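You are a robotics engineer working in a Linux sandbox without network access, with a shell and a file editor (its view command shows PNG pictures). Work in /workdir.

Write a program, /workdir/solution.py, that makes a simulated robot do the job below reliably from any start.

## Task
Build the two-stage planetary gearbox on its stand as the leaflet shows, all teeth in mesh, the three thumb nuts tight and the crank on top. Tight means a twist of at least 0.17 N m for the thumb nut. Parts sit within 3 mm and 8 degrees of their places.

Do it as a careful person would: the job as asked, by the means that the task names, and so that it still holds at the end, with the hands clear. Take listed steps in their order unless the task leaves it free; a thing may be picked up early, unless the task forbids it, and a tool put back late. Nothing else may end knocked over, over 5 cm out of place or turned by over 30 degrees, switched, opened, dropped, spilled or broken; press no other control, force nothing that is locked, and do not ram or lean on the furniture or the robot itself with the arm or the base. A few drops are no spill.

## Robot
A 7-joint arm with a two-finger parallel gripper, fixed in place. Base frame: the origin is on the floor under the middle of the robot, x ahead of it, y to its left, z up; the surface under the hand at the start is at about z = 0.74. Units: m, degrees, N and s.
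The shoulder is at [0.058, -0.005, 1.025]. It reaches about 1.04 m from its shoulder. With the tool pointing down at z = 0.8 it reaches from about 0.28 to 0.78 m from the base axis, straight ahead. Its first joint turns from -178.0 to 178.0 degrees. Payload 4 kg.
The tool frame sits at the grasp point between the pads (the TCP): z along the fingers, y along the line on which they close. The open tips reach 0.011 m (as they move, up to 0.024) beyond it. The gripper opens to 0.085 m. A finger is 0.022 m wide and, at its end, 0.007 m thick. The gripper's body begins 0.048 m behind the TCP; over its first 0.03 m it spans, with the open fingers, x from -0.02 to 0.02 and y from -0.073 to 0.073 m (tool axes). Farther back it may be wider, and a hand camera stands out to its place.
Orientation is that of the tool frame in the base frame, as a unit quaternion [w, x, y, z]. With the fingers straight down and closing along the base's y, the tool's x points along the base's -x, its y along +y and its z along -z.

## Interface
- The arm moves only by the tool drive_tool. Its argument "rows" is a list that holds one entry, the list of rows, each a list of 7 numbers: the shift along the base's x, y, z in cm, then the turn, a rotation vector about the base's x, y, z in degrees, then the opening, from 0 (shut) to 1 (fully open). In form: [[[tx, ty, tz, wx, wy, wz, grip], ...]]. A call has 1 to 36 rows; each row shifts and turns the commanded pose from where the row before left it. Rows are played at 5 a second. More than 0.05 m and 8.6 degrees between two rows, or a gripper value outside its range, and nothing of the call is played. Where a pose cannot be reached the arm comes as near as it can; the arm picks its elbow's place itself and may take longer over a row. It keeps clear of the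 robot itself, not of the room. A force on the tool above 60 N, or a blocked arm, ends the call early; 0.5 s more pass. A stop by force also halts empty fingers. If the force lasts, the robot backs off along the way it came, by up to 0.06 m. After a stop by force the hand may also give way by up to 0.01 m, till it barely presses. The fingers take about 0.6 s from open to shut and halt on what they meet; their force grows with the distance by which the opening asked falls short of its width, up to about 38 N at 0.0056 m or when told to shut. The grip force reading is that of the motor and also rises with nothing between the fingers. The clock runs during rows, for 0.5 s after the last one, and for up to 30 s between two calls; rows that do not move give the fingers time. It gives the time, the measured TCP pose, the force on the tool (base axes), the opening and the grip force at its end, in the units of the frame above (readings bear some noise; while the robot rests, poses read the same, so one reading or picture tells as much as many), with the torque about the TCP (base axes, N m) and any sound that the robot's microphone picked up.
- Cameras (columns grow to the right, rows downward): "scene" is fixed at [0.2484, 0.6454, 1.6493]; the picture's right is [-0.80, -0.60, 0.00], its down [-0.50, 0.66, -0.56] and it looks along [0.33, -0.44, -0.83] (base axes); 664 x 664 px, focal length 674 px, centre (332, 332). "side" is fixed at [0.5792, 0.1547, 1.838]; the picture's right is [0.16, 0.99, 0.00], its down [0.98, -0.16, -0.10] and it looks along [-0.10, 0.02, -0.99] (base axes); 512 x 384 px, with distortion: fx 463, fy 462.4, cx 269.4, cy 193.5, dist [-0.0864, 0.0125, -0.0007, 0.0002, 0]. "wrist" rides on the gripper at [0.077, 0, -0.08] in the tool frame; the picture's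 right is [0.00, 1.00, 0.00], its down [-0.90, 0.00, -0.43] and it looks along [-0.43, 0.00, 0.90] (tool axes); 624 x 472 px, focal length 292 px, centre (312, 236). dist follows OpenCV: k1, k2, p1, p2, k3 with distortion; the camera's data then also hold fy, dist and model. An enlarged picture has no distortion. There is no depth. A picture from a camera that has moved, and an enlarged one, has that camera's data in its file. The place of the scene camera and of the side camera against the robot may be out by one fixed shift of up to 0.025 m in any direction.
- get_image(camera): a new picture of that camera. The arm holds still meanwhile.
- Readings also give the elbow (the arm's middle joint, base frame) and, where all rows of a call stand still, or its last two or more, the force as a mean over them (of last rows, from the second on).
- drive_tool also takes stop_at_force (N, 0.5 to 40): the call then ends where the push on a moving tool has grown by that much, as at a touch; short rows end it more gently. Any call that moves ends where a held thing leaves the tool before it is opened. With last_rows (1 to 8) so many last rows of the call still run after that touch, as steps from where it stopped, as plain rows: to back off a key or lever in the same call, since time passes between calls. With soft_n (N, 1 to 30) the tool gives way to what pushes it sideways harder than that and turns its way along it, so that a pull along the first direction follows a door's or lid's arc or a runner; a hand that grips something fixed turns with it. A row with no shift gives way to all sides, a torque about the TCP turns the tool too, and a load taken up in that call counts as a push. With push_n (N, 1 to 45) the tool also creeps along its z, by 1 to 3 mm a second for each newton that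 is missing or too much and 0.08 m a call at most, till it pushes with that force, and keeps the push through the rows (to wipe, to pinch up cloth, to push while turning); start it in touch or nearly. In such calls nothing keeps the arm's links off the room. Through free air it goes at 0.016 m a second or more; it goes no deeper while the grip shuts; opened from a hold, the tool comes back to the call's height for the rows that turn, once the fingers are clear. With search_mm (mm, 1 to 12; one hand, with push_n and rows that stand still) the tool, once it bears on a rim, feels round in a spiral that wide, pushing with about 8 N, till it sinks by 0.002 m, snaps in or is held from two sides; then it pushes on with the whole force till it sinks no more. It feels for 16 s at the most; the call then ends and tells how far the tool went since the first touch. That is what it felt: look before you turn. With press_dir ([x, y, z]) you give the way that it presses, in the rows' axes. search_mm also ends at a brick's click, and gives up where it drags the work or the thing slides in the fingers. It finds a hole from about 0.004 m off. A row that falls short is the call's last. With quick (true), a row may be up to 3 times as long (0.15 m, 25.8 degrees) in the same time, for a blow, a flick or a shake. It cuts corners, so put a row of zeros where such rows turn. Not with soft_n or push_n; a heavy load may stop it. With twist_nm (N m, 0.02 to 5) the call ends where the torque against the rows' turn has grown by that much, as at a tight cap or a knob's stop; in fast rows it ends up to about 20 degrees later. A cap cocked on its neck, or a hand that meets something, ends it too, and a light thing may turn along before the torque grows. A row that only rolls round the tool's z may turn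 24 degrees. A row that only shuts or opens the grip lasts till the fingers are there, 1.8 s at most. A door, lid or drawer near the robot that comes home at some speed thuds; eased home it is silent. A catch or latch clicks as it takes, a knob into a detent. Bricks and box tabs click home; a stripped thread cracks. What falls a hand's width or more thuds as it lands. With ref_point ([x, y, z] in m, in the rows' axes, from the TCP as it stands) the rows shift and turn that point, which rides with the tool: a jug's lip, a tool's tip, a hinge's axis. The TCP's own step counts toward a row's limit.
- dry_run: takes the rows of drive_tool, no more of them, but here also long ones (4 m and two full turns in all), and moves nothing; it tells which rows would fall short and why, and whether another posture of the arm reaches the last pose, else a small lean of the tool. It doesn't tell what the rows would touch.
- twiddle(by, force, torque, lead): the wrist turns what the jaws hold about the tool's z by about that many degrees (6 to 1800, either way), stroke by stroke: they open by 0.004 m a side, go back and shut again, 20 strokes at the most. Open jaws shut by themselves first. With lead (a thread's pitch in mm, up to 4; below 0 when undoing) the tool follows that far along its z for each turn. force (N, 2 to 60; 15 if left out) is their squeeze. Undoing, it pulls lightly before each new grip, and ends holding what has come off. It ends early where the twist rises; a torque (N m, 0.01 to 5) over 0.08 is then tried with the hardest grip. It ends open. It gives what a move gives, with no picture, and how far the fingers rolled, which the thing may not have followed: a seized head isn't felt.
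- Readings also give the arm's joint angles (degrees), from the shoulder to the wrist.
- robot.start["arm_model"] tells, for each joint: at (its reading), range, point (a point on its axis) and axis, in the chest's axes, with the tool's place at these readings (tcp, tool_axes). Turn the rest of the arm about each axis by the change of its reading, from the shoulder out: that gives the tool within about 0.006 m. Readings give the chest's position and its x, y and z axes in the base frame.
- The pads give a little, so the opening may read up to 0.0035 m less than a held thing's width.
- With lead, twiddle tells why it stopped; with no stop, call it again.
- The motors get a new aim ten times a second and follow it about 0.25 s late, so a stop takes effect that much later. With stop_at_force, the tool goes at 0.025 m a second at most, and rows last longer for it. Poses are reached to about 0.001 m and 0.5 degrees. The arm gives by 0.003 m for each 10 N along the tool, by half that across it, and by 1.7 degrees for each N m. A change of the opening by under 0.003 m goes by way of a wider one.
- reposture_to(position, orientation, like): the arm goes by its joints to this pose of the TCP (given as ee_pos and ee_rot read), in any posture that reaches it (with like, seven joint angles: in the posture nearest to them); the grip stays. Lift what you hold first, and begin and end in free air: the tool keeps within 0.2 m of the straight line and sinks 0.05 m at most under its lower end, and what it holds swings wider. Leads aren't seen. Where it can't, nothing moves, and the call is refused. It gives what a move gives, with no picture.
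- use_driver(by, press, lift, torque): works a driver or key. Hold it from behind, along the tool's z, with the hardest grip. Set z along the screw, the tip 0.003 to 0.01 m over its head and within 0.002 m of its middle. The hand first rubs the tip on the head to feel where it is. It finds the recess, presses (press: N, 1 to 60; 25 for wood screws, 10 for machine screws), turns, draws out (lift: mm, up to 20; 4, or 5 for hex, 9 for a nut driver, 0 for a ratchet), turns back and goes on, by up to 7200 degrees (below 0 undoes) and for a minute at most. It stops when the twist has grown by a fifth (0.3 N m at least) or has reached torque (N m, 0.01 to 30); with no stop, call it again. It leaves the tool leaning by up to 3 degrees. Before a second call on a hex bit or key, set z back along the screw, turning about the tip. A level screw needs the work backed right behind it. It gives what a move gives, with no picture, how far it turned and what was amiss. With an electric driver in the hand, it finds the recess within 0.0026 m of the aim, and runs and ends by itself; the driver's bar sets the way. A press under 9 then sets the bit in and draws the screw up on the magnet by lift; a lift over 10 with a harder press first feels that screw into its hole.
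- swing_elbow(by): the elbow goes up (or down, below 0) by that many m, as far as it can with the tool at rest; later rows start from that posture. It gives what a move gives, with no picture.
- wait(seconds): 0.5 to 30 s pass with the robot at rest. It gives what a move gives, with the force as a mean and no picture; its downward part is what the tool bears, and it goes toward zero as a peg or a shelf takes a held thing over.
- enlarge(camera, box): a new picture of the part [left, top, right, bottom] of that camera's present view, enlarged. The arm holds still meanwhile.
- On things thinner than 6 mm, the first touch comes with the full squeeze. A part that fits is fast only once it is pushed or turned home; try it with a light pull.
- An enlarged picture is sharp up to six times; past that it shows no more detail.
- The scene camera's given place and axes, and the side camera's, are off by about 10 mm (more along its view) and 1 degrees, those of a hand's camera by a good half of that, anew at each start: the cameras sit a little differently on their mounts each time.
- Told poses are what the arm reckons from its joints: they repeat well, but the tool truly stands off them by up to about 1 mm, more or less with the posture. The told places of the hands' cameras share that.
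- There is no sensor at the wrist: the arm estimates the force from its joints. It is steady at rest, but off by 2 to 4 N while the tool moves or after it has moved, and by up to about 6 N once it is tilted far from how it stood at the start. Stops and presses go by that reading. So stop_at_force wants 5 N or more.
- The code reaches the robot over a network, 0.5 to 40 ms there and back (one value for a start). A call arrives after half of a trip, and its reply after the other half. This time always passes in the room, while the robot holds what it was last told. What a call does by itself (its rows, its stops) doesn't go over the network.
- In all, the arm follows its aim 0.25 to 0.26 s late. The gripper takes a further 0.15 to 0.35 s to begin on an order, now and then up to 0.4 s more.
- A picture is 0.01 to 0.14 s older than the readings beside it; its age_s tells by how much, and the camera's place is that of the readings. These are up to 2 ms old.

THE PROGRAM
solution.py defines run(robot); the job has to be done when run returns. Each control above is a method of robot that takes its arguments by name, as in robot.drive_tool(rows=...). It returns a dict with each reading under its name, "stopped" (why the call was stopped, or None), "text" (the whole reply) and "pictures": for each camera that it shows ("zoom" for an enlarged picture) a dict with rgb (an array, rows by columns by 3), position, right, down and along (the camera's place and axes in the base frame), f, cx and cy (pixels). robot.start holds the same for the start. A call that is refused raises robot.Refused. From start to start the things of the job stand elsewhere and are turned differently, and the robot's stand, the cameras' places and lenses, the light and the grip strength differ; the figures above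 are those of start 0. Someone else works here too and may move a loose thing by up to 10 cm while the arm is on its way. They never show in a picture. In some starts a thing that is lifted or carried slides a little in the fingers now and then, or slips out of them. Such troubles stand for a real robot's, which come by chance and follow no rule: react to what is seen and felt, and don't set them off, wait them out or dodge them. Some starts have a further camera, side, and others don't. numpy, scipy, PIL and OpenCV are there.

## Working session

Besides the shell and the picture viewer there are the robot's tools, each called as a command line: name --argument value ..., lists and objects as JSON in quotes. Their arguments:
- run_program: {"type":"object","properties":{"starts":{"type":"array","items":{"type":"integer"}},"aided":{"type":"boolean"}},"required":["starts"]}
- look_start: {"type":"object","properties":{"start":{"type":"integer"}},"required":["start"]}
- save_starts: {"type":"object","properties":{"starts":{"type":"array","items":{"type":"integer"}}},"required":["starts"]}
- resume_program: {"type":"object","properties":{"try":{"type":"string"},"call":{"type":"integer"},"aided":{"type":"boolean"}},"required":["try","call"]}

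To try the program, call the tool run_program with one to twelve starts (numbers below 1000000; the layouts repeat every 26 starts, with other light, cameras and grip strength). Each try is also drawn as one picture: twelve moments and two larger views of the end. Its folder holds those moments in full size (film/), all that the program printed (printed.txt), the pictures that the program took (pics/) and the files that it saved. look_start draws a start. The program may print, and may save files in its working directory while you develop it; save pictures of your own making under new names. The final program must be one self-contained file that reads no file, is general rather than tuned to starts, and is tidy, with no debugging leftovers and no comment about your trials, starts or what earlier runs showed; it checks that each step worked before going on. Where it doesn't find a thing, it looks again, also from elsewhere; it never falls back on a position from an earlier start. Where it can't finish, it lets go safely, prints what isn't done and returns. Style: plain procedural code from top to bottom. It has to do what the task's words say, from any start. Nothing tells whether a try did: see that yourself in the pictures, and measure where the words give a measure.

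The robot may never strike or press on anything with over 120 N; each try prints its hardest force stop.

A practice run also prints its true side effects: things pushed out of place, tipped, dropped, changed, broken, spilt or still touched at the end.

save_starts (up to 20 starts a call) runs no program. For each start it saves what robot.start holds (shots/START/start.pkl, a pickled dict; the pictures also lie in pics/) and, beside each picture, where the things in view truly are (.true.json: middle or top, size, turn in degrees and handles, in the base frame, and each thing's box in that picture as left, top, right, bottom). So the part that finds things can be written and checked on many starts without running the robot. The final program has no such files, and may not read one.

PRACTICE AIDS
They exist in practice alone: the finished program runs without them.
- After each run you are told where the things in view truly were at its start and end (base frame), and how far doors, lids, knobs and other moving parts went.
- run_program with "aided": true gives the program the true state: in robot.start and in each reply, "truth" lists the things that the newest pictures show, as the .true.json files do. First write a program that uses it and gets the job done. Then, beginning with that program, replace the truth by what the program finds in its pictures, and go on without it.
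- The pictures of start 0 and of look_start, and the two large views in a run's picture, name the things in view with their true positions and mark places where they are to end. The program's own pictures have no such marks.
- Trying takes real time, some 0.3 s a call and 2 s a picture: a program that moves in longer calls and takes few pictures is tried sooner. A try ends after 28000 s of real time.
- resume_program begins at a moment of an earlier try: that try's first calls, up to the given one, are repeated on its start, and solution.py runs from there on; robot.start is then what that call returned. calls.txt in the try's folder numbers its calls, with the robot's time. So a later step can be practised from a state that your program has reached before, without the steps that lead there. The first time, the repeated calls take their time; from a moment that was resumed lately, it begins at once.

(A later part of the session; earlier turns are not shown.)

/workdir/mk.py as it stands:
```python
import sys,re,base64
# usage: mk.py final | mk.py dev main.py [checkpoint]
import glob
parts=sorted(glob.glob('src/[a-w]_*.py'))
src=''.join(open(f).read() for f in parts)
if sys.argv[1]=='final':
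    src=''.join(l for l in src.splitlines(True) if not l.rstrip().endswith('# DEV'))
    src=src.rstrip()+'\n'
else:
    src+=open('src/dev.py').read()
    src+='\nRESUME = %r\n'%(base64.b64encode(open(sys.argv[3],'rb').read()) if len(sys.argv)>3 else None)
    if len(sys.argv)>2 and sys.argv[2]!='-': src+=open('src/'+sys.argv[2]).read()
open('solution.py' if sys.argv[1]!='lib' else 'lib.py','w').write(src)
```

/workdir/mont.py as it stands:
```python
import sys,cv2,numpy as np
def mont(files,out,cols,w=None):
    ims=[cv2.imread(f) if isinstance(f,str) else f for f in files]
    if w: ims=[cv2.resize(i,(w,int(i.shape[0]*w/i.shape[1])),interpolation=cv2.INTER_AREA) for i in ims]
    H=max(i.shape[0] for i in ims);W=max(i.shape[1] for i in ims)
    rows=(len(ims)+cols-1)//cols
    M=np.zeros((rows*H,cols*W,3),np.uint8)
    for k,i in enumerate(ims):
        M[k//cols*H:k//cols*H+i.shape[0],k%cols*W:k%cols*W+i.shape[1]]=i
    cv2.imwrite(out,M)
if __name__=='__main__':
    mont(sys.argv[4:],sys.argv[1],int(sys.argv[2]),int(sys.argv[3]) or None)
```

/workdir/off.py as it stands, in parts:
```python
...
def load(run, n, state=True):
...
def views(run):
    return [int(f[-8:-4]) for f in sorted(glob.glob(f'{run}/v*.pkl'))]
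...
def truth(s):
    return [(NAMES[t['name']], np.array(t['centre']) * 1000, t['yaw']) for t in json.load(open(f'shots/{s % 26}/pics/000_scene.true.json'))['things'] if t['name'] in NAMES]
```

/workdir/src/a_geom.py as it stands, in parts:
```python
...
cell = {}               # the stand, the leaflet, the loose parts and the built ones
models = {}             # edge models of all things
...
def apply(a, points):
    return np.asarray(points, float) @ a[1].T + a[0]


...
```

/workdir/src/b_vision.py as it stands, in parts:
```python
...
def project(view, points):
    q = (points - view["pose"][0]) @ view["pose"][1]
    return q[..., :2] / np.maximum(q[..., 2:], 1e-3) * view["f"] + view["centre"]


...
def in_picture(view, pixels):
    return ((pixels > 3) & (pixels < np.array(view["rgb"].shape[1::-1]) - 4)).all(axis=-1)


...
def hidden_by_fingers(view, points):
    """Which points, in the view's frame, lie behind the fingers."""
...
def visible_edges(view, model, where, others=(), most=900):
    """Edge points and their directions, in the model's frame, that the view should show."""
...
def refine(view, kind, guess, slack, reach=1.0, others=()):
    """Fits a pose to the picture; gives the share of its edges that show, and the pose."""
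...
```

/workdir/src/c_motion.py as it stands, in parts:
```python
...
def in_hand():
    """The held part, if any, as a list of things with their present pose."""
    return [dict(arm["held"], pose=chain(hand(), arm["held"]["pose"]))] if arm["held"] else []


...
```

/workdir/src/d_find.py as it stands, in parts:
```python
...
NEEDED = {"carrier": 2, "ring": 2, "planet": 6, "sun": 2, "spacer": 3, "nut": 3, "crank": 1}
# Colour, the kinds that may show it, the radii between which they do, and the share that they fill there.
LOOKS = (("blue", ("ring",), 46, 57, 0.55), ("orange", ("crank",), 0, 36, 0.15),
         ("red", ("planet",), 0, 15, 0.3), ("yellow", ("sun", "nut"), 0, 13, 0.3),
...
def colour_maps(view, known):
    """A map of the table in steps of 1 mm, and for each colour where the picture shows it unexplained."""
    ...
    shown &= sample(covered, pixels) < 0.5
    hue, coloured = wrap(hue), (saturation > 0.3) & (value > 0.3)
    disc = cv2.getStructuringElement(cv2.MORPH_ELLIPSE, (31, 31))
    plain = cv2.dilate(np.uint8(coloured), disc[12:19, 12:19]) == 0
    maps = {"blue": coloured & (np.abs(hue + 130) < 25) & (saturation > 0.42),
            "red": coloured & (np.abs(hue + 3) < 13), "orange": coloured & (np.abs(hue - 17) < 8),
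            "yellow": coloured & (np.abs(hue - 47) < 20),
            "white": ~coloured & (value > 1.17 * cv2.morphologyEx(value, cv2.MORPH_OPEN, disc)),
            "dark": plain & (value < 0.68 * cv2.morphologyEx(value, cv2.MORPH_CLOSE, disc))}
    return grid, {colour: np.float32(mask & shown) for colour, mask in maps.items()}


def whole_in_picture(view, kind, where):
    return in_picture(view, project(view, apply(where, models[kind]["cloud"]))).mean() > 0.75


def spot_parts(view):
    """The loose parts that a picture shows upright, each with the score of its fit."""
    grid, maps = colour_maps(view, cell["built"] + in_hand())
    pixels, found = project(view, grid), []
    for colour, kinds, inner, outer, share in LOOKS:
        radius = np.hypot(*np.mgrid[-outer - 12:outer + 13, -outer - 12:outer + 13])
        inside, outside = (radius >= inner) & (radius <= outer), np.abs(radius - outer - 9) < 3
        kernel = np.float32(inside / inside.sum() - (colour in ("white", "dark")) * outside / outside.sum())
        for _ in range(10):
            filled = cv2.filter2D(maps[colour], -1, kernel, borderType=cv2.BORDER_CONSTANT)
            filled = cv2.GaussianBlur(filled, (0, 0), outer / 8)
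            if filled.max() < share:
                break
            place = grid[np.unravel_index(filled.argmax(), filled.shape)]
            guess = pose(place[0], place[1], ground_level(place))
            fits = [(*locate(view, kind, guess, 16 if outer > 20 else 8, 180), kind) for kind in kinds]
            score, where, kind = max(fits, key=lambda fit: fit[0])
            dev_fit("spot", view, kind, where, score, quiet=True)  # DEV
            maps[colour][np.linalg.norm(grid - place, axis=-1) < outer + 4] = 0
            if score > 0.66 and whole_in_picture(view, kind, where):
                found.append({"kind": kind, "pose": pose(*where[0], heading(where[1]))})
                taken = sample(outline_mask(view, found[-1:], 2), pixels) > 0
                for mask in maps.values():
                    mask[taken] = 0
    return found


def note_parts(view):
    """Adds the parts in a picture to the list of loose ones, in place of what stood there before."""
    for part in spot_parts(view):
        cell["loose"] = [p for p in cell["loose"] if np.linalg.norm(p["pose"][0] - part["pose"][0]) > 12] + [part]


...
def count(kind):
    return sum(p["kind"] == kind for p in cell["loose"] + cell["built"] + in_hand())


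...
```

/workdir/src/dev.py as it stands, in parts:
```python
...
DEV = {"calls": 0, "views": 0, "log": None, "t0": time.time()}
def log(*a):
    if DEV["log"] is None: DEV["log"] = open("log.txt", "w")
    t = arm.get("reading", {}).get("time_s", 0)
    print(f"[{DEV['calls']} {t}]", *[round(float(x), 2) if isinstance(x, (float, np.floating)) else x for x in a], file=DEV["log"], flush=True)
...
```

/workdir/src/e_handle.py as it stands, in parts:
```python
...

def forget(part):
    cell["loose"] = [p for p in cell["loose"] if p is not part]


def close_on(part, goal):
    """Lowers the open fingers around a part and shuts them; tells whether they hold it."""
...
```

```bash
cd /workdir; ls runs/011_start2 | grep '^f01[456]' | head -30; ls runs/011_start2; 
```

```text
f0141_84_base_stand.jpg
f0141_85_built_planet.jpg
f0141_86_follow_carrier.jpg
f0143_87_close_sun.jpg
f0150_88_close_sun.jpg
f0158_89_held_sun.jpg
f0158_90_base_stand.jpg
f0158_91_follow_carrier.jpg
f0163_92_held_sun.jpg
f0163_93_base_stand.jpg
f0163_94_follow_carrier.jpg
f0168_95_held_sun.jpg
f0168_96_base_stand.jpg
f0168_97_follow_carrier.jpg
calls.txt
ck0036.pkl
ck0052.pkl
ck0070.pkl
ck0087.pkl
ck0104.pkl
ck0141.pkl
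f0002_1_stand_stand.jpg
f0004_2_cal_stand.jpg
f0006_3_cal_stand.jpg
f0008_4_cal_stand.jpg
f0010_5_cal_stand.jpg
f0012_6_cal_stand.jpg
f0014_7_cal_stand.jpg
f0016_8_cal_stand.jpg
f0018_9_cal_stand.jpg
f0020_10_leaflet_leaflet.jpg
f0022_11_spot_ring.jpg
f0022_12_spot_planet.jpg
f0022_13_spot_sun.jpg
f0022_14_spot_nut.jpg
f0022_15_spot_sun.jpg
f0022_16_spot_spacer.jpg
f0022_17_spot_spacer.jpg
f0022_18_spot_spacer.jpg
f0024_19_spot_planet.jpg
f0024_20_spot_planet.jpg
f0026_21_spot_planet.jpg
f0026_22_spot_sun.jpg
f0026_23_spot_carrier.jpg
f0026_24_spot_spacer.jpg
f0026_25_spot_spacer.jpg
f0028_26_spot_sun.jpg
f0028_27_spot_nut.jpg
f0028_28_spot_carrier.jpg
f0028_29_spot_spacer.jpg
f0028_30_spot_spacer.jpg
f0028_31_spot_spacer.jpg
f0028_32_spot_spacer.jpg
f0030_33_spot_planet.jpg
f0030_34_spot_sun.jpg
f0030_35_spot_nut.jpg
f0030_36_spot_nut.jpg
f0030_37_spot_carrier.jpg
f0030_38_spot_spacer.jpg
f0032_39_spot_crank.jpg
f0032_40_spot_planet.jpg
f0032_41_spot_carrier.jpg
f0034_42_spot_planet.jpg
f0034_43_spot_planet.jpg
f0036_44_spot_ring.jpg
f0036_45_spot_crank.jpg
f0036_46_spot_planet.jpg
f0036_47_spot_planet.jpg
f0036_48_spot_sun.jpg
f0038_49_close_carrier.jpg
f0046_50_held_carrier.jpg
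f0046_51_base_stand.jpg
f0052_52_base_stand.jpg
f0052_53_built_carrier.jpg
f0052_54_follow_carrier.jpg
f0056_55_close_ring.jpg
f0064_56_held_ring.jpg
f0064_57_base_stand.jpg
f0070_58_base_stand.jpg
f0070_59_built_ring.jpg
f0070_60_follow_ring.jpg
f0072_61_close_planet.jpg
f0081_62_held_planet.jpg
f0081_63_base_stand.jpg
f0081_64_follow_carrier.jpg
f0087_65_base_stand.jpg
f0087_66_built_planet.jpg
f0087_67_follow_carrier.jpg
f0089_68_close_planet.jpg
f0098_69_held_planet.jpg
f0098_70_base_stand.jpg
f0098_71_follow_carrier.jpg
f0104_72_base_stand.jpg
f0104_73_built_planet.jpg
f0104_74_follow_carrier.jpg
f0107_75_close_planet.jpg
f0114_76_spot_planet.jpg
f0114_77_spot_planet.jpg
f0116_78_close_planet.jpg
f0122_79_held_planet.jpg
f0128_80_close_planet.jpg
f0135_81_held_planet.jpg
f0135_82_base_stand.jpg
f0135_83_follow_carrier.jpg
f0141_84_base_stand.jpg
f0141_85_built_planet.jpg
f0141_86_follow_carrier.jpg
f0143_87_close_sun.jpg
f0150_88_close_sun.jpg
f0158_89_held_sun.jpg
f0158_90_base_stand.jpg
f0158_91_follow_carrier.jpg
f0163_92_held_sun.jpg
f0163_93_base_stand.jpg
f0163_94_follow_carrier.jpg
f0168_95_held_sun.jpg
f0168_96_base_stand.jpg
f0168_97_follow_carrier.jpg
f0173_100_follow_carrier.jpg
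f0173_98_held_sun.jpg
f0173_99_base_stand.jpg
f0178_101_held_sun.jpg
f0178_102_base_stand.jpg
f0178_103_follow_carrier.jpg
f0185_104_held_sun.jpg
f0191_105_close_sun.jpg
f0199_106_held_sun.jpg
f0199_107_base_stand.jpg
f0199_108_follow_carrier.jpg
f0204_109_held_sun.jpg
f0204_110_base_stand.jpg
f0204_111_follow_carrier.jpg
f0209_112_held_sun.jpg
f0209_113_base_stand.jpg
f0209_114_follow_carrier.jpg
f0214_115_held_sun.jpg
f0214_116_base_stand.jpg
f0214_117_follow_carrier.jpg
f0219_118_held_sun.jpg
f0219_119_base_stand.jpg
f0219_120_follow_carrier.jpg
f0226_121_held_sun.jpg
f0232_122_close_sun.jpg
f0240_123_held_sun.jpg
f0240_124_base_stand.jpg
f0240_125_follow_carrier.jpg
f0245_126_held_sun.jpg
f0245_127_base_stand.jpg
f0245_128_follow_carrier.jpg
f0250_129_held_sun.jpg
f0250_130_base_stand.jpg
f0250_131_follow_carrier.jpg
f0255_132_held_sun.jpg
f0255_133_base_stand.jpg
f0255_134_follow_carrier.jpg
f0260_135_held_sun.jpg
f0260_136_base_stand.jpg
f0260_137_follow_carrier.jpg
f0267_138_held_sun.jpg
f0273_139_close_sun.jpg
f0281_140_held_sun.jpg
f0281_141_base_stand.jpg
f0281_142_follow_carrier.jpg
f0286_143_held_sun.jpg
f0286_144_base_stand.jpg
f0286_145_follow_carrier.jpg
f0291_146_held_sun.jpg
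f0291_147_base_stand.jpg
f0291_148_follow_carrier.jpg
f0296_149_held_sun.jpg
f0296_150_base_stand.jpg
f0296_151_follow_carrier.jpg
f0301_152_held_sun.jpg
f0301_153_base_stand.jpg
f0301_154_follow_carrier.jpg
f0308_155_held_sun.jpg
f0314_156_close_sun.jpg
f0322_157_held_sun.jpg
f0322_158_base_stand.jpg
f0322_159_follow_carrier.jpg
f0327_160_held_sun.jpg
f0327_161_base_stand.jpg
f0327_162_follow_carrier.jpg
f0332_163_held_sun.jpg
f0332_164_base_stand.jpg
f0332_165_follow_carrier.jpg
f0337_166_held_sun.jpg
f0337_167_base_stand.jpg
f0337_168_follow_carrier.jpg
f0342_169_held_sun.jpg
f0342_170_base_stand.jpg
f0342_171_follow_carrier.jpg
f0349_172_held_sun.jpg
film
film.png
log.txt
pics
printed.txt
solution.py
trace.txt
v0002.pkl
v0004.pkl
v0006.pkl
v0008.pkl
v0010.pkl
v0012.pkl
v0014.pkl
v0016.pkl
v0018.pkl
v0020.pkl
v0022.pkl
v0024.pkl
v0026.pkl
v0028.pkl
v0030.pkl
v0032.pkl
v0034.pkl
v0036.pkl
v0038.pkl
v0046.pkl
v0052.pkl
v0056.pkl
v0064.pkl
v0070.pkl
v0072.pkl
v0081.pkl
v0087.pkl
v0089.pkl
v0098.pkl
v0104.pkl
v0107.pkl
v0114.pkl
v0116.pkl
v0122.pkl
v0128.pkl
v0135.pkl
v0141.pkl
v0143.pkl
v0150.pkl
v0158.pkl
v0163.pkl
v0168.pkl
v0173.pkl
v0178.pkl
v0185.pkl
v0191.pkl
v0199.pkl
v0204.pkl
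v0209.pkl
v0214.pkl
v0219.pkl
v0226.pkl
v0232.pkl
v0240.pkl
v0245.pkl
v0250.pkl
v0255.pkl
v0260.pkl
v0267.pkl
v0273.pkl
v0281.pkl
v0286.pkl
v0291.pkl
v0296.pkl
v0301.pkl
v0308.pkl
v0314.pkl
v0322.pkl
v0327.pkl
v0332.pkl
v0337.pkl
v0342.pkl
v0349.pkl
```

```bash
cd /workdir; python3 mont.py tmp/m.png 2 0 runs/011_start2/f0158_91_follow_carrier.jpg runs/011_start2/f0342_171_follow_carrier.jpg; grep -B3 -A3 LOST runs/011_start{0,3}/log.txt | cut -c1-220
```

```text
runs/011_start0/log.txt-[72 128.6]    moved [ 0.18 -0.05  0.68] level 0.4
runs/011_start0/log.txt-[74 131.9]    at grip [-0.1  -0.09  0.15] [-0.06  0.25 -0.16]
runs/011_start0/log.txt-[75 133.4]    gripped 0.0 [1.1, -0.3, 0.9]
runs/011_start0/log.txt:[75 133.4] LOST planet 0.0 [ 676.1 -182.   777.1]
runs/011_start0/log.txt-[77 136.7] travel 1 room 55.0 wanted 18
runs/011_start0/log.txt-[79 138.4]   fit spot planet 0.77 [ 720.84 -261.09  739.38] yaw -6.97 lean [-0.02 -0.01]
runs/011_start0/log.txt-[79 138.4]   fit spot planet 0.86 [ 710.55 -109.42  739.33] yaw 0.48 lean [ 0.02 -0.01]
--
runs/011_start3/log.txt-[126 218.0]    moved [0.47 0.17 0.54] level 1.81
runs/011_start3/log.txt-[128 221.4]    at grip [ 0.15 -0.41  0.9 ] [-0.18 -0.18 -0.24]
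runs/011_start3/log.txt-[129 223.1]    gripped 0.0 [-0.8, 1.0, 1.5]
runs/011_start3/log.txt:[129 223.1] LOST sun 0.0 [ 678.8 -329.8  788.1]
runs/011_start3/log.txt-[131 226.6] travel 1 room 50.7 wanted 18
runs/011_start3/log.txt-[133 228.5]   fit spot sun 0.79 [ 594.59 -332.95  739.34] yaw 12.13 lean [-0.02  0.01]
runs/011_start3/log.txt-[133 228.5] PICK sun [-52.3  391.35 -23.26] tilt 0 gap 24 room 51.79 cost 1.09
```

View /workdir/tmp/m.png

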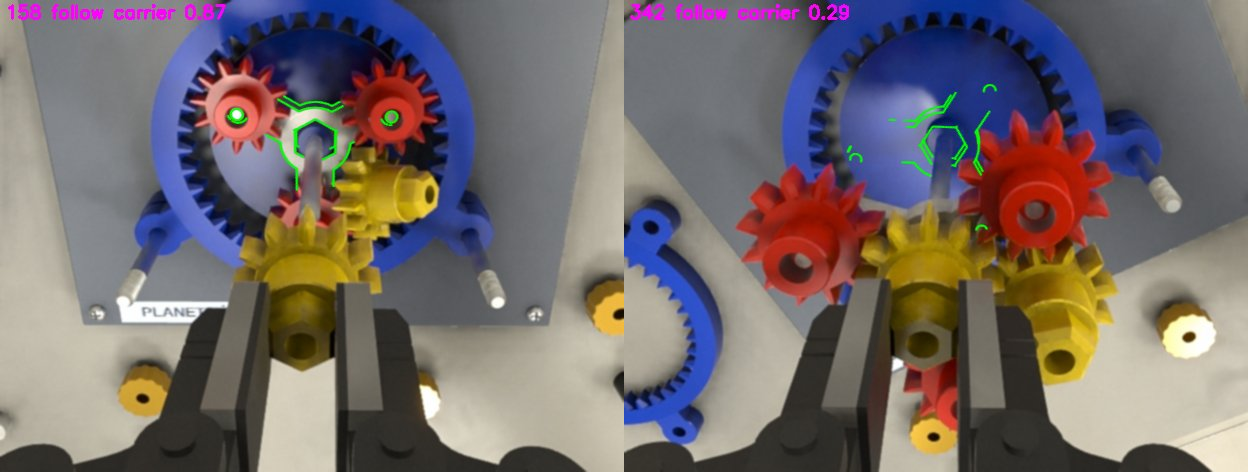

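```bash
cd /workdir; export OMP_NUM_THREADS=1 OPENBLAS_NUM_THREADS=1; python3 mk.py lib; cat > t6.py <<'E'
from off import *
import sys
run=sys.argv[1]; s=int(run.split('start')[1])
T=truth(s)
for n in views(run):
    if not int(sys.argv[2])<=n<=int(sys.argv[3]): continue
    v=load(run,n)
    found=spot_parts(v)
    miss=[]
    for k,c,y in T:
        px=project(v,c)
        if in_picture(v,px) and not any(f['kind']==k and np.linalg.norm(f['pose'][0][:2]-c[:2])<8 for f in found): miss.append((k,px.round().astype(int).tolist()))
    false=[(f['kind'],project(v,f['pose'][0]).round().tolist()) for f in found if not any(f['kind']==k and np.linalg.norm(f['pose'][0][:2]-c[:2])<8 for k,c,y in T)]
    print(n,v['file'].split('/')[-1],'miss',miss,'false',false)
E
python3 t6.py runs/011_start1 21 70; python3 t6.py runs/011_start4 21 70
```

```text
22 028_zoom.png miss [('planet', [603, 25]), ('ring', [325, 255])] false [('nut', [502.0, 426.0])]
24 031_zoom.png miss [('ring', [51, 394])] false []
26 033_zoom.png miss [('carrier', [30, 326])] false [('nut', [246.0, 211.0]), ('carrier', [53.0, 320.0])]
28 036_zoom.png miss [('carrier', [401, 326])] false [('nut', [279.0, 276.0]), ('carrier', [411.0, 320.0])]
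30 039_zoom.png miss [('ring', [140, 5])] false [('nut', [523.0, 261.0])]
32 041_zoom.png miss [('ring', [549, 6])] false []
34 044_zoom.png miss [('ring', [503, 406])] false []
36 046_zoom.png miss [('ring', [259, 268])] false []
38 049_zoom.png miss [('ring', [107, 393])] false [('ring', [101.0, 380.0])]
40 051_zoom.png miss [('crank', [252, 376])] false []
42 054_zoom.png miss [('ring', [465, 213])] false [('ring', [453.0, 201.0])]
44 056_zoom.png miss [] false [('nut', [366.0, 368.0]), ('nut', [347.0, 265.0])]
46 059_zoom.png miss [] false [('nut', [157.0, 439.0]), ('nut', [128.0, 344.0])]
48 062_zoom.png miss [('carrier', [145, 199]), ('ring', [452, 107])] false [('nut', [332.0, 365.0]), ('carrier', [160.0, 213.0])]
50 064_zoom.png miss [] false []
52 067_zoom.png miss [('ring', [86, 378])] false []
54 069_zoom.png miss [] false []
56 072_zoom.png miss [('ring', [243, 380])] false [('nut', [479.0, 263.0])]
58 074_zoom.png miss [] false [('nut', [118.0, 449.0])]
60 077_zoom.png miss [('carrier', [250, 274])] false [('nut', [173.0, 366.0]), ('nut', [133.0, 449.0]), ('carrier', [254.0, 258.0])]
62 079_zoom.png miss [] false []
64 082_zoom.png miss [] false []
66 084_zoom.png miss [('carrier', [620, 214]), ('ring', [357, 102])] false [('spacer', [585.0, 213.0])]
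68 087_zoom.png miss [] false []
70 089_zoom.png miss [('carrier', [269, 261])] false [('carrier', [303.0, 222.0])]
22 027_zoom.png miss [] false [('nut', [548.0, 390.0])]
24 029_zoom.png miss [('ring', [207, 443]), ('spacer', [335, 375])] false [('nut', [586.0, 341.0]), ('nut', [489.0, 327.0]), ('nut', [550.0, 258.0])]
26 032_zoom.png miss [] false []
28 035_wrist.png miss [('planet', [175, 386]), ('planet', [115, 96]), ('planet', [6, 254]), ('carrier', [95, 405]), ('ring', [110, 243]), ('carrier', [476, 377]), ('ring', [418, 248])] false [('ring', [114.0, 251.0]), ('ring', [419.0, 239.0]), ('nut', [246.0, 398.0])]
30 037_zoom.png miss [('ring', [298, 272])] false []
32 040_zoom.png miss [('ring', [29, 411])] false []
34 042_zoom.png miss [] false []
36 045_zoom.png miss [('carrier', [496, 296]), ('ring', [406, 12])] false [('nut', [61.0, 338.0]), ('nut', [37.0, 243.0]), ('nut', [125.0, 246.0]), ('carrier', [502.0, 289.0])]
38 048_zoom.png miss [('carrier', [128, 344])] false [('nut', [481.0, 246.0]), ('nut', [401.0, 337.0]), ('nut', [395.0, 243.0]), ('carrier', [146.0, 334.0])]
40 051_zoom.png miss [('carrier', [480, 344])] false [('spacer', [480.0, 329.0])]
42 054_zoom.png miss [('ring', [479, 398])] false []
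44 056_zoom.png miss [('ring', [229, 262])] false [('nut', [475.0, 448.0]), ('nut', [552.0, 450.0])]
46 059_zoom.png miss [('ring', [104, 366])] false []
48 061_zoom.png miss [] false []
50 064_zoom.png miss [('carrier', [164, 285]), ('ring', [466, 180])] false [('ring', [449.0, 187.0]), ('carrier', [180.0, 292.0])]
52 066_zoom.png miss [('planet', [202, 6]), ('ring', [610, 394])] false [('nut', [350.0, 215.0]), ('nut', [323.0, 123.0])]
54 069_zoom.png miss [('ring', [392, 466])] false [('nut', [125.0, 299.0]), ('nut', [89.0, 216.0])]
56 071_zoom.png miss [('carrier', [213, 282]), ('ring', [426, 81])] false [('carrier', [226.0, 289.0])]
58 074_zoom.png miss [] false []
60 076_zoom.png miss [('ring', [10, 284])] false []
62 079_zoom.png miss [] false []
64 081_zoom.png miss [('planet', [147, 18]), ('ring', [251, 412])] false []
66 084_zoom.png miss [] false []
68 086_zoom.png miss [('carrier', [249, 173])] false [('carrier', [251.0, 160.0])]
70 089_zoom.png miss [('carrier', [272, 270])] false [('carrier', [272.0, 254.0])]
```

```bash
cd /workdir; python3 mont.py tmp/m.png 2 0 runs/011_start1/pics/028_zoom.png runs/011_start1/pics/046_zoom.png runs/011_start4/pics/037_zoom.png runs/011_start4/pics/056_zoom.png; ls runs/011_start1/f00{22,36}* runs/011_start4/f00{30,44}*; grep '^\[\(22\|36\) ' runs/011_start1/log.txt | cut -c1-150;  grep '^\[\(30\|44\) ' runs/011_start4/log.txt | cut -c1-150; grep 'survey' runs/011_start*/log.txt | grep -v CHECK
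```

```text
runs/011_start1/f0022_11_spot_planet.jpg
runs/011_start1/f0022_12_spot_planet.jpg
runs/011_start1/f0022_13_spot_nut.jpg
runs/011_start1/f0022_14_spot_nut.jpg
runs/011_start1/f0022_15_spot_nut.jpg
runs/011_start1/f0022_16_spot_spacer.jpg
runs/011_start1/f0036_41_spot_crank.jpg
runs/011_start1/f0036_42_spot_nut.jpg
runs/011_start4/f0030_11_spot_planet.jpg
runs/011_start4/f0030_12_spot_sun.jpg
runs/011_start4/f0030_13_spot_nut.jpg
runs/011_start4/f0030_14_spot_spacer.jpg
runs/011_start4/f0030_15_spot_spacer.jpg
runs/011_start4/f0030_16_spot_spacer.jpg
runs/011_start4/f0044_46_spot_planet.jpg
runs/011_start4/f0044_47_spot_nut.jpg
runs/011_start4/f0044_48_spot_nut.jpg
runs/011_start4/f0044_49_spot_spacer.jpg
runs/011_start4/f0044_50_spot_spacer.jpg
[22 37.8]   fit spot planet 0.83 [745.   235.23 738.94] yaw 14.63 lean [ 0.   -0.03]
[22 37.8]   fit spot planet 0.95 [657.53 123.25 739.24] yaw 11.77 lean [-0.02 -0.02]
[22 37.8]   fit spot nut 0.9 [560.57  87.64 739.08] yaw -5.67 lean [-0.02  0.01]
[22 37.8]   fit spot nut 0.58 [594.13  20.11 739.23] yaw -13.48 lean [-0.01 -0.  ]
[22 37.8]   fit spot nut 0.98 [342.88 263.06 739.  ] yaw -2.34 lean [-0.04  0.03]
[22 37.8]   fit spot spacer 0.97 [514.44 141.93 739.27] yaw -0.24 lean [-0. -0.]
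[22 37.8] travel 1 room 55.0 wanted 18
[36 68.7]   fit spot crank 0.8 [123.01 587.83 739.15] yaw -171.45 lean [0.02 0.03]
[36 68.7]   fit spot nut 0.99 [343.03 263.05 739.14] yaw -4.38 lean [-0.03  0.04]
[36 68.7] travel 1 room 55.0 wanted 18
[30 46.3]   fit spot planet 0.87 [ 572.66 -278.18  738.9 ] yaw 9.84 lean [-0.03 -0.01]
[30 46.3]   fit spot sun 0.86 [ 488.21 -265.23  738.97] yaw -25.97 lean [-0.01  0.02]
[30 46.3]   fit spot nut 0.92 [441.96  74.2  739.07] yaw 11.04 lean [0.02 0.02]
[30 46.3]   fit spot spacer 0.99 [437.29 -80.42 738.98] yaw 7.96 lean [0.02 0.05]
[30 46.3]   fit spot spacer 0.55 [554.77 -49.74 739.08] yaw 3.75 lean [ 0.   -0.01]
[30 46.3]   fit spot spacer 0.53 [480.96 -30.49 739.07] yaw -2.26 lean [ 0. -0.]
[30 46.3] travel 1 room 55.0 wanted 18
[44 77.7]   fit spot planet 0.82 [560.41 411.7  738.85] yaw -15.37 lean [ 0.01 -0.01]
[44 77.7]   fit spot nut 0.93 [443.84 127.36 738.81] yaw 7.0 lean [-0.02  0.02]
[44 77.7]   fit spot nut 0.92 [441.96  73.58 738.82] yaw 12.76 lean [-0.02  0.02]
[44 77.7]   fit spot spacer 0.87 [516.32 182.02 739.22] yaw 2.79 lean [-0.03 -0.02]
[44 77.7]   fit spot spacer 0.98 [467.21 327.5  739.1 ] yaw 1.89 lean [0.01 0.01]
[44 77.7] travel 1 room 50.3 wanted 18
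runs/011_start0/log.txt:[34 63.5] survey {'carrier': 2, 'ring': 2, 'planet': 6, 'sun': 2, 'spacer': 3, 'nut': 3, 'crank': 1}
runs/011_start1/log.txt:[68 143.8] survey {'carrier': 1, 'ring': 1, 'planet': 6, 'sun': 2, 'spacer': 4, 'nut': 3, 'crank': 1}
runs/011_start2/log.txt:[36 66.9] survey {'carrier': 2, 'ring': 2, 'planet': 6, 'sun': 2, 'spacer': 3, 'nut': 3, 'crank': 1}
runs/011_start3/log.txt:[36 68.3] survey {'carrier': 2, 'ring': 2, 'planet': 6, 'sun': 2, 'spacer': 3, 'nut': 3, 'crank': 1}
runs/011_start4/log.txt:[76 154.2] survey {'carrier': 2, 'ring': 1, 'planet': 6, 'sun': 2, 'spacer': 3, 'nut': 3, 'crank': 1}
runs/011_start5/log.txt:[38 73.5] survey {'carrier': 2, 'ring': 2, 'planet': 6, 'sun': 2, 'spacer': 4, 'nut': 3, 'crank': 1}
```

View /workdir/tmp/m.png

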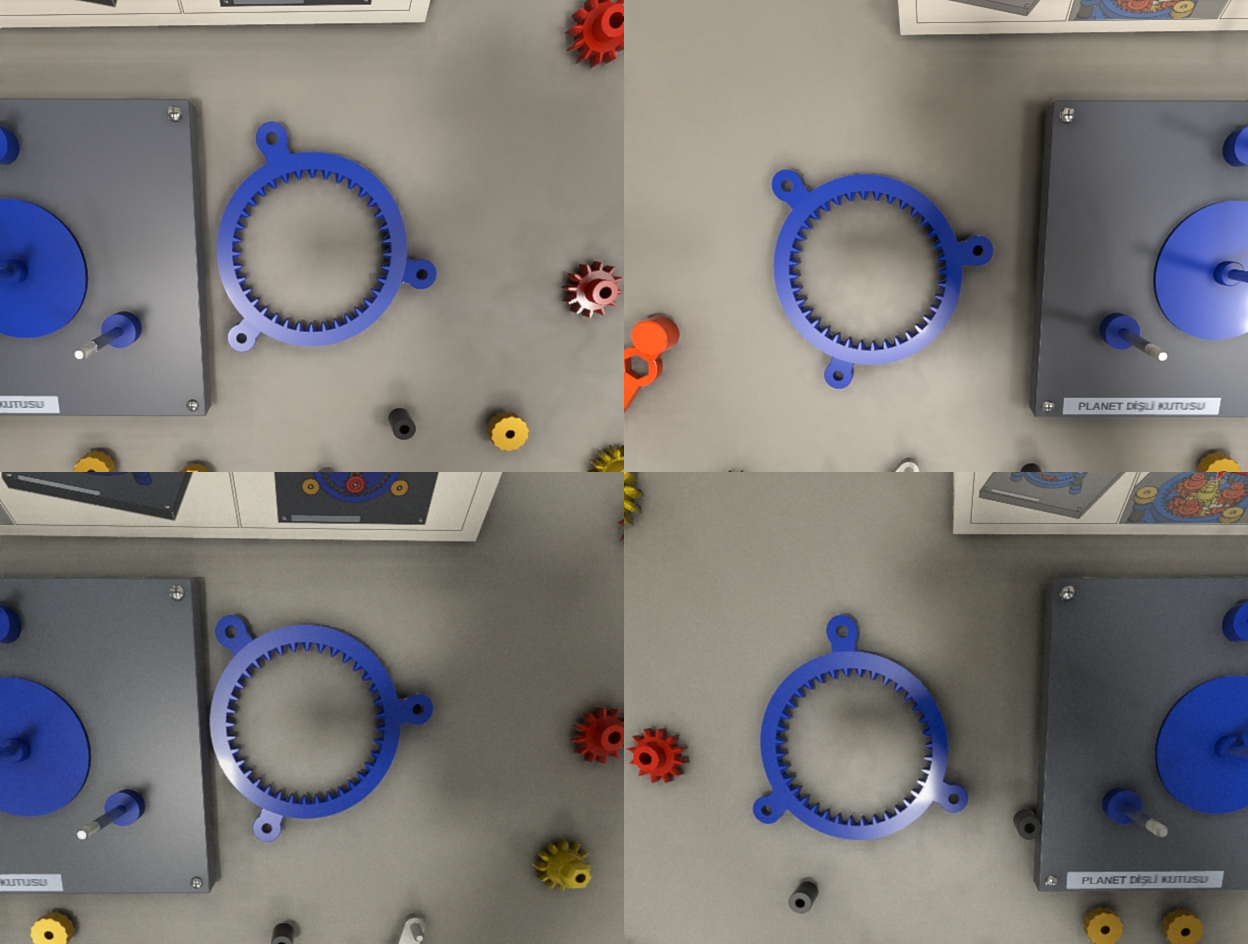

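```bash
cd /workdir; export OMP_NUM_THREADS=1 OPENBLAS_NUM_THREADS=1; cat > t7.py <<'E'
from off import *
import sys
out=[]
for run,n in (('runs/011_start1',22),('runs/011_start1',36),('runs/011_start4',30),('runs/011_start4',44),('runs/011_start1',66),('runs/011_start1',26)):
    v=load(run,n)
    grid,maps=colour_maps(v,cell['built'])
    im=np.zeros(grid.shape[:2]+(3,),np.uint8)
    for c,col in dict(blue=(255,0,0),red=(0,0,255),orange=(0,128,255),yellow=(0,255,255),white=(255,255,255),dark=(0,255,0)).items(): im[maps[c]>0]=col
    outer,inner=57,46
    radius = np.hypot(*np.mgrid[-outer - 12:outer + 13, -outer - 12:outer + 13]); inside=(radius >= inner) & (radius <= outer)
    f=cv2.filter2D(maps['blue'],-1,np.float32(inside/inside.sum()),borderType=cv2.BORDER_CONSTANT)
    print(n,f.max(),cv2.GaussianBlur(f,(0,0),57/8).max())
    cv2.imwrite(f'tmp/c{len(out)}.png',im); out.append(f'tmp/c{len(out)}.png')
E
python3 t7.py; python3 mont.py tmp/m.png 3 420 tmp/c[0-5].png
```

```text
22 0.8119395 0.4965286
36 0.6903027 0.43116692
30 0.72477585 0.44311404
44 0.7763453 0.47704303
66 0.89153594 0.5326746
26 0.24075113 0.17078204
```

View /workdir/tmp/m.png

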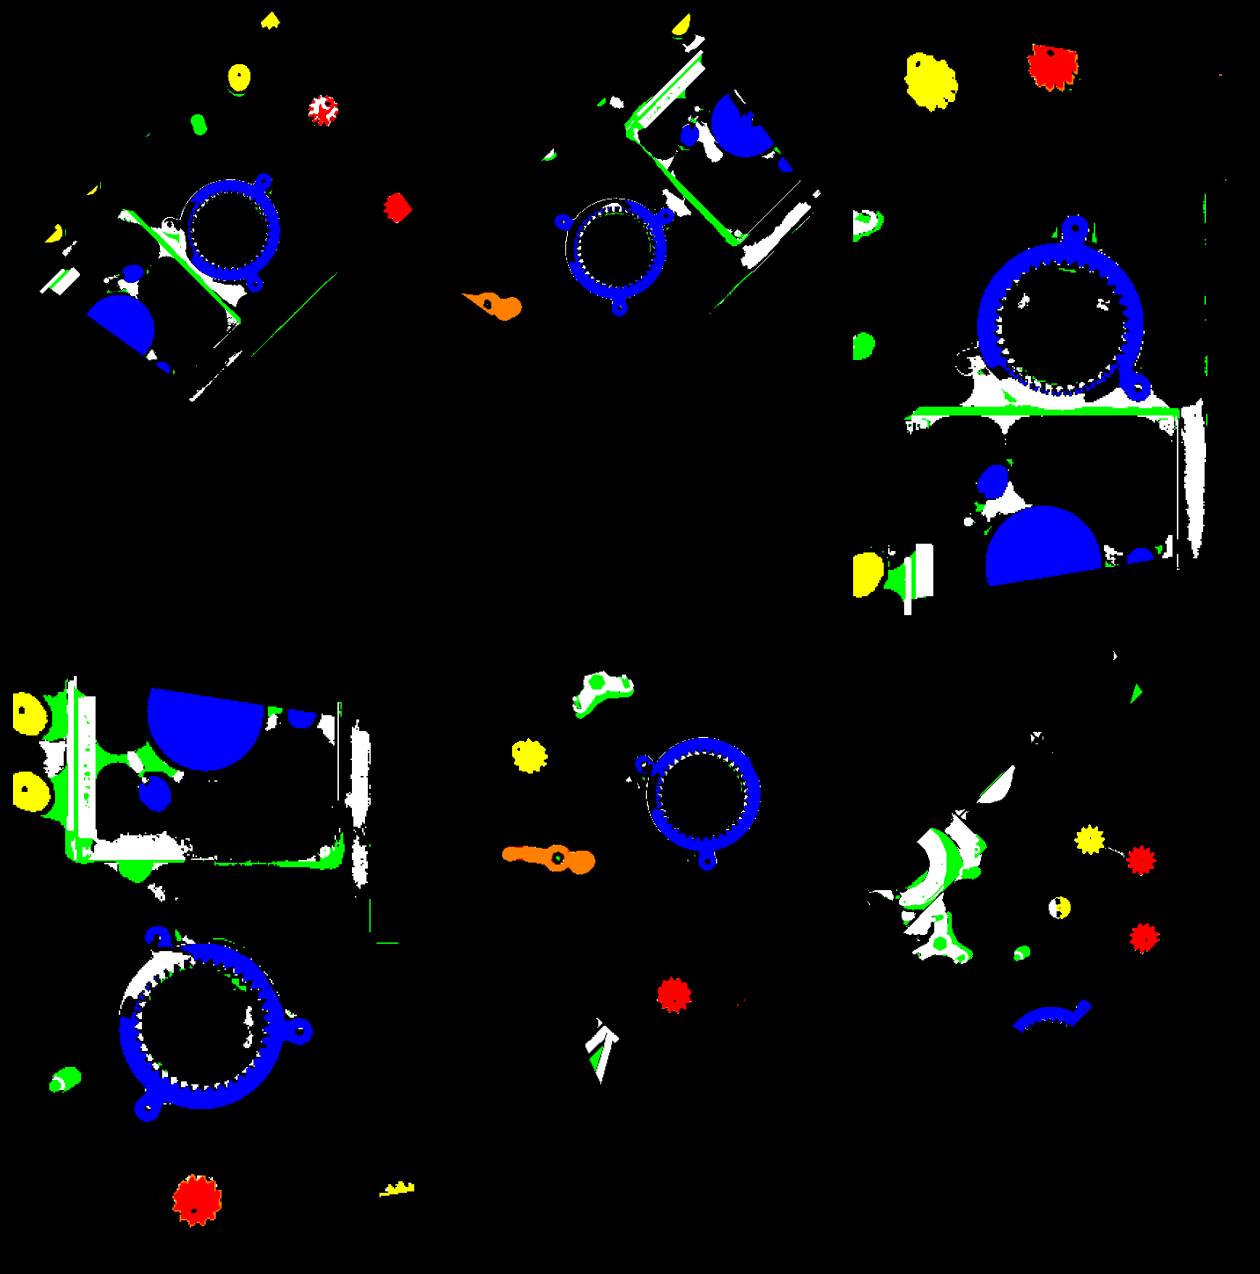

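```bash
cd /workdir; export OMP_NUM_THREADS=1 OPENBLAS_NUM_THREADS=1; python3 - <<'E'
import re
p='src/d_find.py'; s=open(p).read()
s=s.replace('(("blue", ("ring",), 46, 57, 0.55)','(("blue", ("ring",), 46, 57, 0.4)')
s=s.replace('filled = cv2.GaussianBlur(filled, (0, 0), outer / 8)','filled = cv2.GaussianBlur(filled, (0, 0), 2)')
s=s.replace('''"dark": plain & (value < 0.68 * cv2.morphologyEx(value, cv2.MORPH_CLOSE, disc))}''','''"dark": plain & (value < 0.68 * np.minimum(1.1, cv2.morphologyEx(value, cv2.MORPH_CLOSE, disc)))}''')
s=s.replace('''    """The loose parts that a picture shows upright, each with the score of its fit."""
    grid, maps = colour_maps(view, cell["built"] + in_hand())''','''    """The upright parts that a picture shows beside the known ones."""
    grid, maps = colour_maps(view, cell["loose"] + cell["built"] + in_hand())''')
s=s.replace('''    """Adds the parts in a picture to the list of loose ones, in place of what stood there before."""
    for part in spot_parts(view):
''','''    """Brings the list of loose parts up to date with a picture."""
    for part in cell["loose"]:
        kind, where = part["kind"], part["pose"]
        shown = len(visible_edges(view, models[kind], where, fixed_things())[0])
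        if whole_in_picture(view, kind, where) and shown > 0.7 * len(visible_edges(view, models[kind], where)[0]) > 0:
            if refine(view, kind, where, (3, 3, 1, 0.2, 0.2, 5), 2.5)[0] < 0.55:
                log("GONE", kind, where[0])  # DEV
                forget(part)
    for part in spot_parts(view):
''')
s=s.replace('''def whole_in_picture(view, kind, where):
    return in_picture(view, project(view, apply(where, models[kind]["cloud"]))).mean() > 0.75
''','''def whole_in_picture(view, kind, where):
    points = apply(where, models[kind]["cloud"])
    return (in_picture(view, project(view, points)) & ~hidden_by_fingers(view, points)).mean() > 0.75


def fixed_things():
    return cell["built"] + [{"kind": kind, "pose": cell[kind]} for kind in ("stand", "leaflet")] + in_hand()


def forget(part):
    cell["loose"] = [p for p in cell["loose"] if p is not part]
''')
open(p,'w').write(s)
p='src/e_handle.py'; s=open(p).read()
s=s.replace('''def forget(part):
    cell["loose"] = [p for p in cell["loose"] if p is not part]


''','')
open(p,'w').write(s)
E
python3 mk.py lib; cat > t6.py <<'E'
from off import *
import sys,time
for run in sys.argv[1:]:
    s=int(run.split('start')[1]); T=truth(s)
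    L=[l for l in open(run+'/log.txt')]
    a=int([l for l in L if 'fit leaflet' in l][-1].split()[0][1:]); b=int([l for l in L if 'CHECKPOINT survey' in l][0].split()[0][1:])
    loose=[]; t=time.time(); done=None
    lib.log=lambda *x: print('   ',*x) if x[0]=='GONE' else None
    for n in views(run):
        if not a<n<=b: continue
        v=load(run,n); cell['loose']=loose
        note_parts(v); loose=cell['loose']
        if done is None and all(count(k)>=m for k,m in NEEDED.items()): done=(n-a)//2
        near=lambda f,k,c: f['kind']==k and np.linalg.norm(f['pose'][0][:2]-c[:2])<(22 if k in('ring','carrier','crank') else 5)
        false=[(f['kind'],f['pose'][0].round()) for f in loose if f['kind']!='nut' and not any(near(f,k,c) for k,c,y in T)]
        if false: print(n,'false',false)
    print(run,'done after',done,{k:count(k) for k in NEEDED},'miss',[(k,c) for k,c,y in T if not any(near(f,k,c) for f in loose)],round(time.time()-t))
E
python3 t6.py runs/011_start{0,1,2} > tmp/a.txt & python3 t6.py runs/011_start{3,4,5} > tmp/b.txt; wait; cat tmp/a.txt tmp/b.txt
```

```text
runs/011_start0 done after 7 {'carrier': 2, 'ring': 2, 'planet': 6, 'sun': 2, 'spacer': 3, 'nut': 3, 'crank': 1} miss [] 19
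runs/011_start1 done after 7 {'carrier': 2, 'ring': 2, 'planet': 6, 'sun': 2, 'spacer': 3, 'nut': 3, 'crank': 1} miss [] 61
runs/011_start2 done after 8 {'carrier': 2, 'ring': 2, 'planet': 6, 'sun': 2, 'spacer': 3, 'nut': 3, 'crank': 1} miss [] 23
runs/011_start3 done after 8 {'carrier': 2, 'ring': 2, 'planet': 6, 'sun': 2, 'spacer': 3, 'nut': 3, 'crank': 1} miss [] 26
runs/011_start4 done after 7 {'carrier': 2, 'ring': 2, 'planet': 6, 'sun': 2, 'spacer': 3, 'nut': 3, 'crank': 1} miss [] 62
runs/011_start5 done after 7 {'carrier': 2, 'ring': 2, 'planet': 6, 'sun': 2, 'spacer': 3, 'nut': 3, 'crank': 1} miss [] 25
```

```bash
cd /workdir; grep -h 'twiddle\|SEATED nut' runs/011_start{0,3}/log.txt | cut -c1-330 | head -44
```

```text
[366 584.3]    ! twiddle {'by': 1800, 'lead': 1.0, 'torque': 0.4} fingers rolled: 890.0 | strokes: 6 [0.6332, 0.1708, 0.8447] [2.4, -0.2, 3.3] 0.04
[367 647.1] SEATED nut 0.89 [ 0.29 -0.17  4.4 ] lean 0.09
[370 659.1]    ! twiddle {'by': 1800, 'lead': 1.0, 'torque': 0.4} fingers rolled: 1030.0 | strokes: 6 [0.6324, 0.1697, 0.8407] [5.1, -2.3, 0.2] 0.04
[371 724.5] SEATED nut 0.88 [0.3  0.14 1.18] lean 0.15
[373 726.0]    ! twiddle {'by': 1800, 'lead': 1.0, 'torque': 0.4} fingers rolled: 284.0 | strokes: 4 | stopped: the twist at the wrist rose to the torque asked for [0.6325, 0.1704, 0.8403] [1.2, -0.5, 1.6] 0.04
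[374 764.1] SEATED nut 0.86 [0.95 0.2  1.51] lean 0.24
[391 788.5]    ! twiddle {'by': 1800, 'lead': 1.0, 'torque': 0.4} fingers rolled: 1010.0 | strokes: 6 [0.5308, 0.2296, 0.8435] [2.9, -0.9, 0.6] 0.04
[392 853.2] SEATED nut 0.86 [0.07 0.06 4.2 ] lean 0.09
[395 865.2]    ! twiddle {'by': 1800, 'lead': 1.0, 'torque': 0.4} fingers rolled: 1030.0 | strokes: 6 [0.5309, 0.2292, 0.8408] [3.6, -0.6, 0.6] 0.04
[396 930.9] SEATED nut 0.92 [-0.01  0.1   1.17] lean 0.09
[398 932.5]    ! twiddle {'by': 1800, 'lead': 1.0, 'torque': 0.4} fingers rolled: 140.0 | strokes: 4 | stopped: the twist at the wrist rose to the torque asked for [0.5314, 0.2288, 0.839] [1.6, -0.2, 0.5] 0.04
[399 966.3] SEATED nut 0.9 [-0.07  0.28  0.55] lean 0.36
[413 989.2]    ! twiddle {'by': 1800, 'lead': 1.0, 'torque': 0.4} fingers rolled: 970.0 | strokes: 6 [0.5307, 0.1117, 0.8447] [2.5, -2.0, 0.0] 0.04
[414 1053.5] SEATED nut 0.84 [-0.11 -0.19  4.41] lean 0.05
[417 1065.5]    ! twiddle {'by': 1800, 'lead': 1.0, 'torque': 0.4} fingers rolled: 1030.0 | strokes: 6 [0.5309, 0.1117, 0.8413] [1.8, -0.2, 2.7] 0.04
[418 1130.6] SEATED nut 0.89 [-0.22 -0.17  1.66] lean 0.11
[420 1132.3]    ! twiddle {'by': 1800, 'lead': 1.0, 'torque': 0.4} fingers rolled: 432.0 | strokes: 8 [0.5311, 0.1117, 0.84] [1.2, -0.2, 2.6] 0.04
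[421 1206.1] SEATED nut 0.93 [-0.26 -0.11  0.53] lean 0.13
[423 1207.8]    ! twiddle {'by': 1800, 'lead': 1.0, 'torque': 0.4} fingers rolled: 297.0 | strokes: 6 | stopped: the twist at the wrist rose to the torque asked for [0.531, 0.1121, 0.8394] [0.8, -1.4, 1.3] 0.04
[424 1249.0] SEATED nut 0.92 [-0.15  0.02  0.85] lean 0.03
[333 546.6]    ! twiddle {'by': 1800, 'lead': 1.0, 'torque': 0.4} fingers rolled: 910.0 | strokes: 6 [0.6328, -0.0297, 0.8431] [-1.0, 1.8, 0.0] 0.04
[334 609.2] SEATED nut 0.88 [0.36 0.3  4.36] lean 0.09
[337 621.1]    ! twiddle {'by': 1800, 'lead': 1.0, 'torque': 0.4} fingers rolled: 1030.0 | strokes: 6 [0.6328, -0.0303, 0.8411] [-0.7, 2.4, -1.6] 0.04
[338 686.4] SEATED nut 0.89 [0.32 0.17 1.4 ] lean 0.02
[340 687.9]    ! twiddle {'by': 1800, 'lead': 1.0, 'torque': 0.4} fingers rolled: 243.0 | strokes: 4 | stopped: the twist at the wrist rose to the torque asked for [0.633, -0.0298, 0.8398] [-0.4, 2.2, 0.7] 0.04
[341 724.9] SEATED nut 0.85 [ 0.11 -0.04  0.99] lean 0.19
[355 747.0]    ! twiddle {'by': 1800, 'lead': 1.0, 'torque': 0.4} fingers rolled: 870.0 | strokes: 6 [0.531, 0.0286, 0.8434] [0.9, 3.5, 0.1] 0.04
[356 809.2] SEATED nut 0.85 [-0.07  0.22  4.8 ] lean 0.09
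[359 821.1]    ! twiddle {'by': 1800, 'lead': 1.0, 'torque': 0.4} fingers rolled: 1030.0 | strokes: 6 [0.5314, 0.0288, 0.8407] [1.3, 2.4, -1.2] 0.04
[360 886.5] SEATED nut 0.89 [0.05 0.27 1.75] lean 0.16
[362 888.2]    ! twiddle {'by': 1800, 'lead': 1.0, 'torque': 0.4} fingers rolled: 471.0 | strokes: 7 | stopped: the twist at the wrist rose to the torque asked for [0.5309, 0.0288, 0.8398] [-1.4, 1.6, -0.4] 0.04
[363 953.8] SEATED nut 0.93 [0.05 0.07 1.02] lean 0.34
[379 977.5]    ! twiddle {'by': 1800, 'lead': 1.0, 'torque': 0.4} fingers rolled: 1000.0 | strokes: 6 [0.5309, -0.0885, 0.8446] [-1.1, 1.9, -2.1] 0.04
[380 1043.8] SEATED nut 0.9 [ 1.06 -0.1   4.03] lean 0.06
[383 1055.8]    ! twiddle {'by': 1800, 'lead': 1.0, 'torque': 0.4} fingers rolled: 1030.0 | strokes: 6 [0.5314, -0.0888, 0.8416] [-1.8, 4.7, -0.3] 0.04
[384 1121.0] SEATED nut 0.86 [0.01 0.03 1.27] lean 0.06
[386 1122.7]    ! twiddle {'by': 1800, 'lead': 1.0, 'torque': 0.4} fingers rolled: 140.0 | strokes: 3 | stopped: the twist at the wrist rose to the torque asked for [0.531, -0.0895, 0.8392] [0.5, 3.2, 0.2] 0.04
[387 1148.8] SEATED nut 0.91 [-0.13  0.07  0.89] lean 0.03
```

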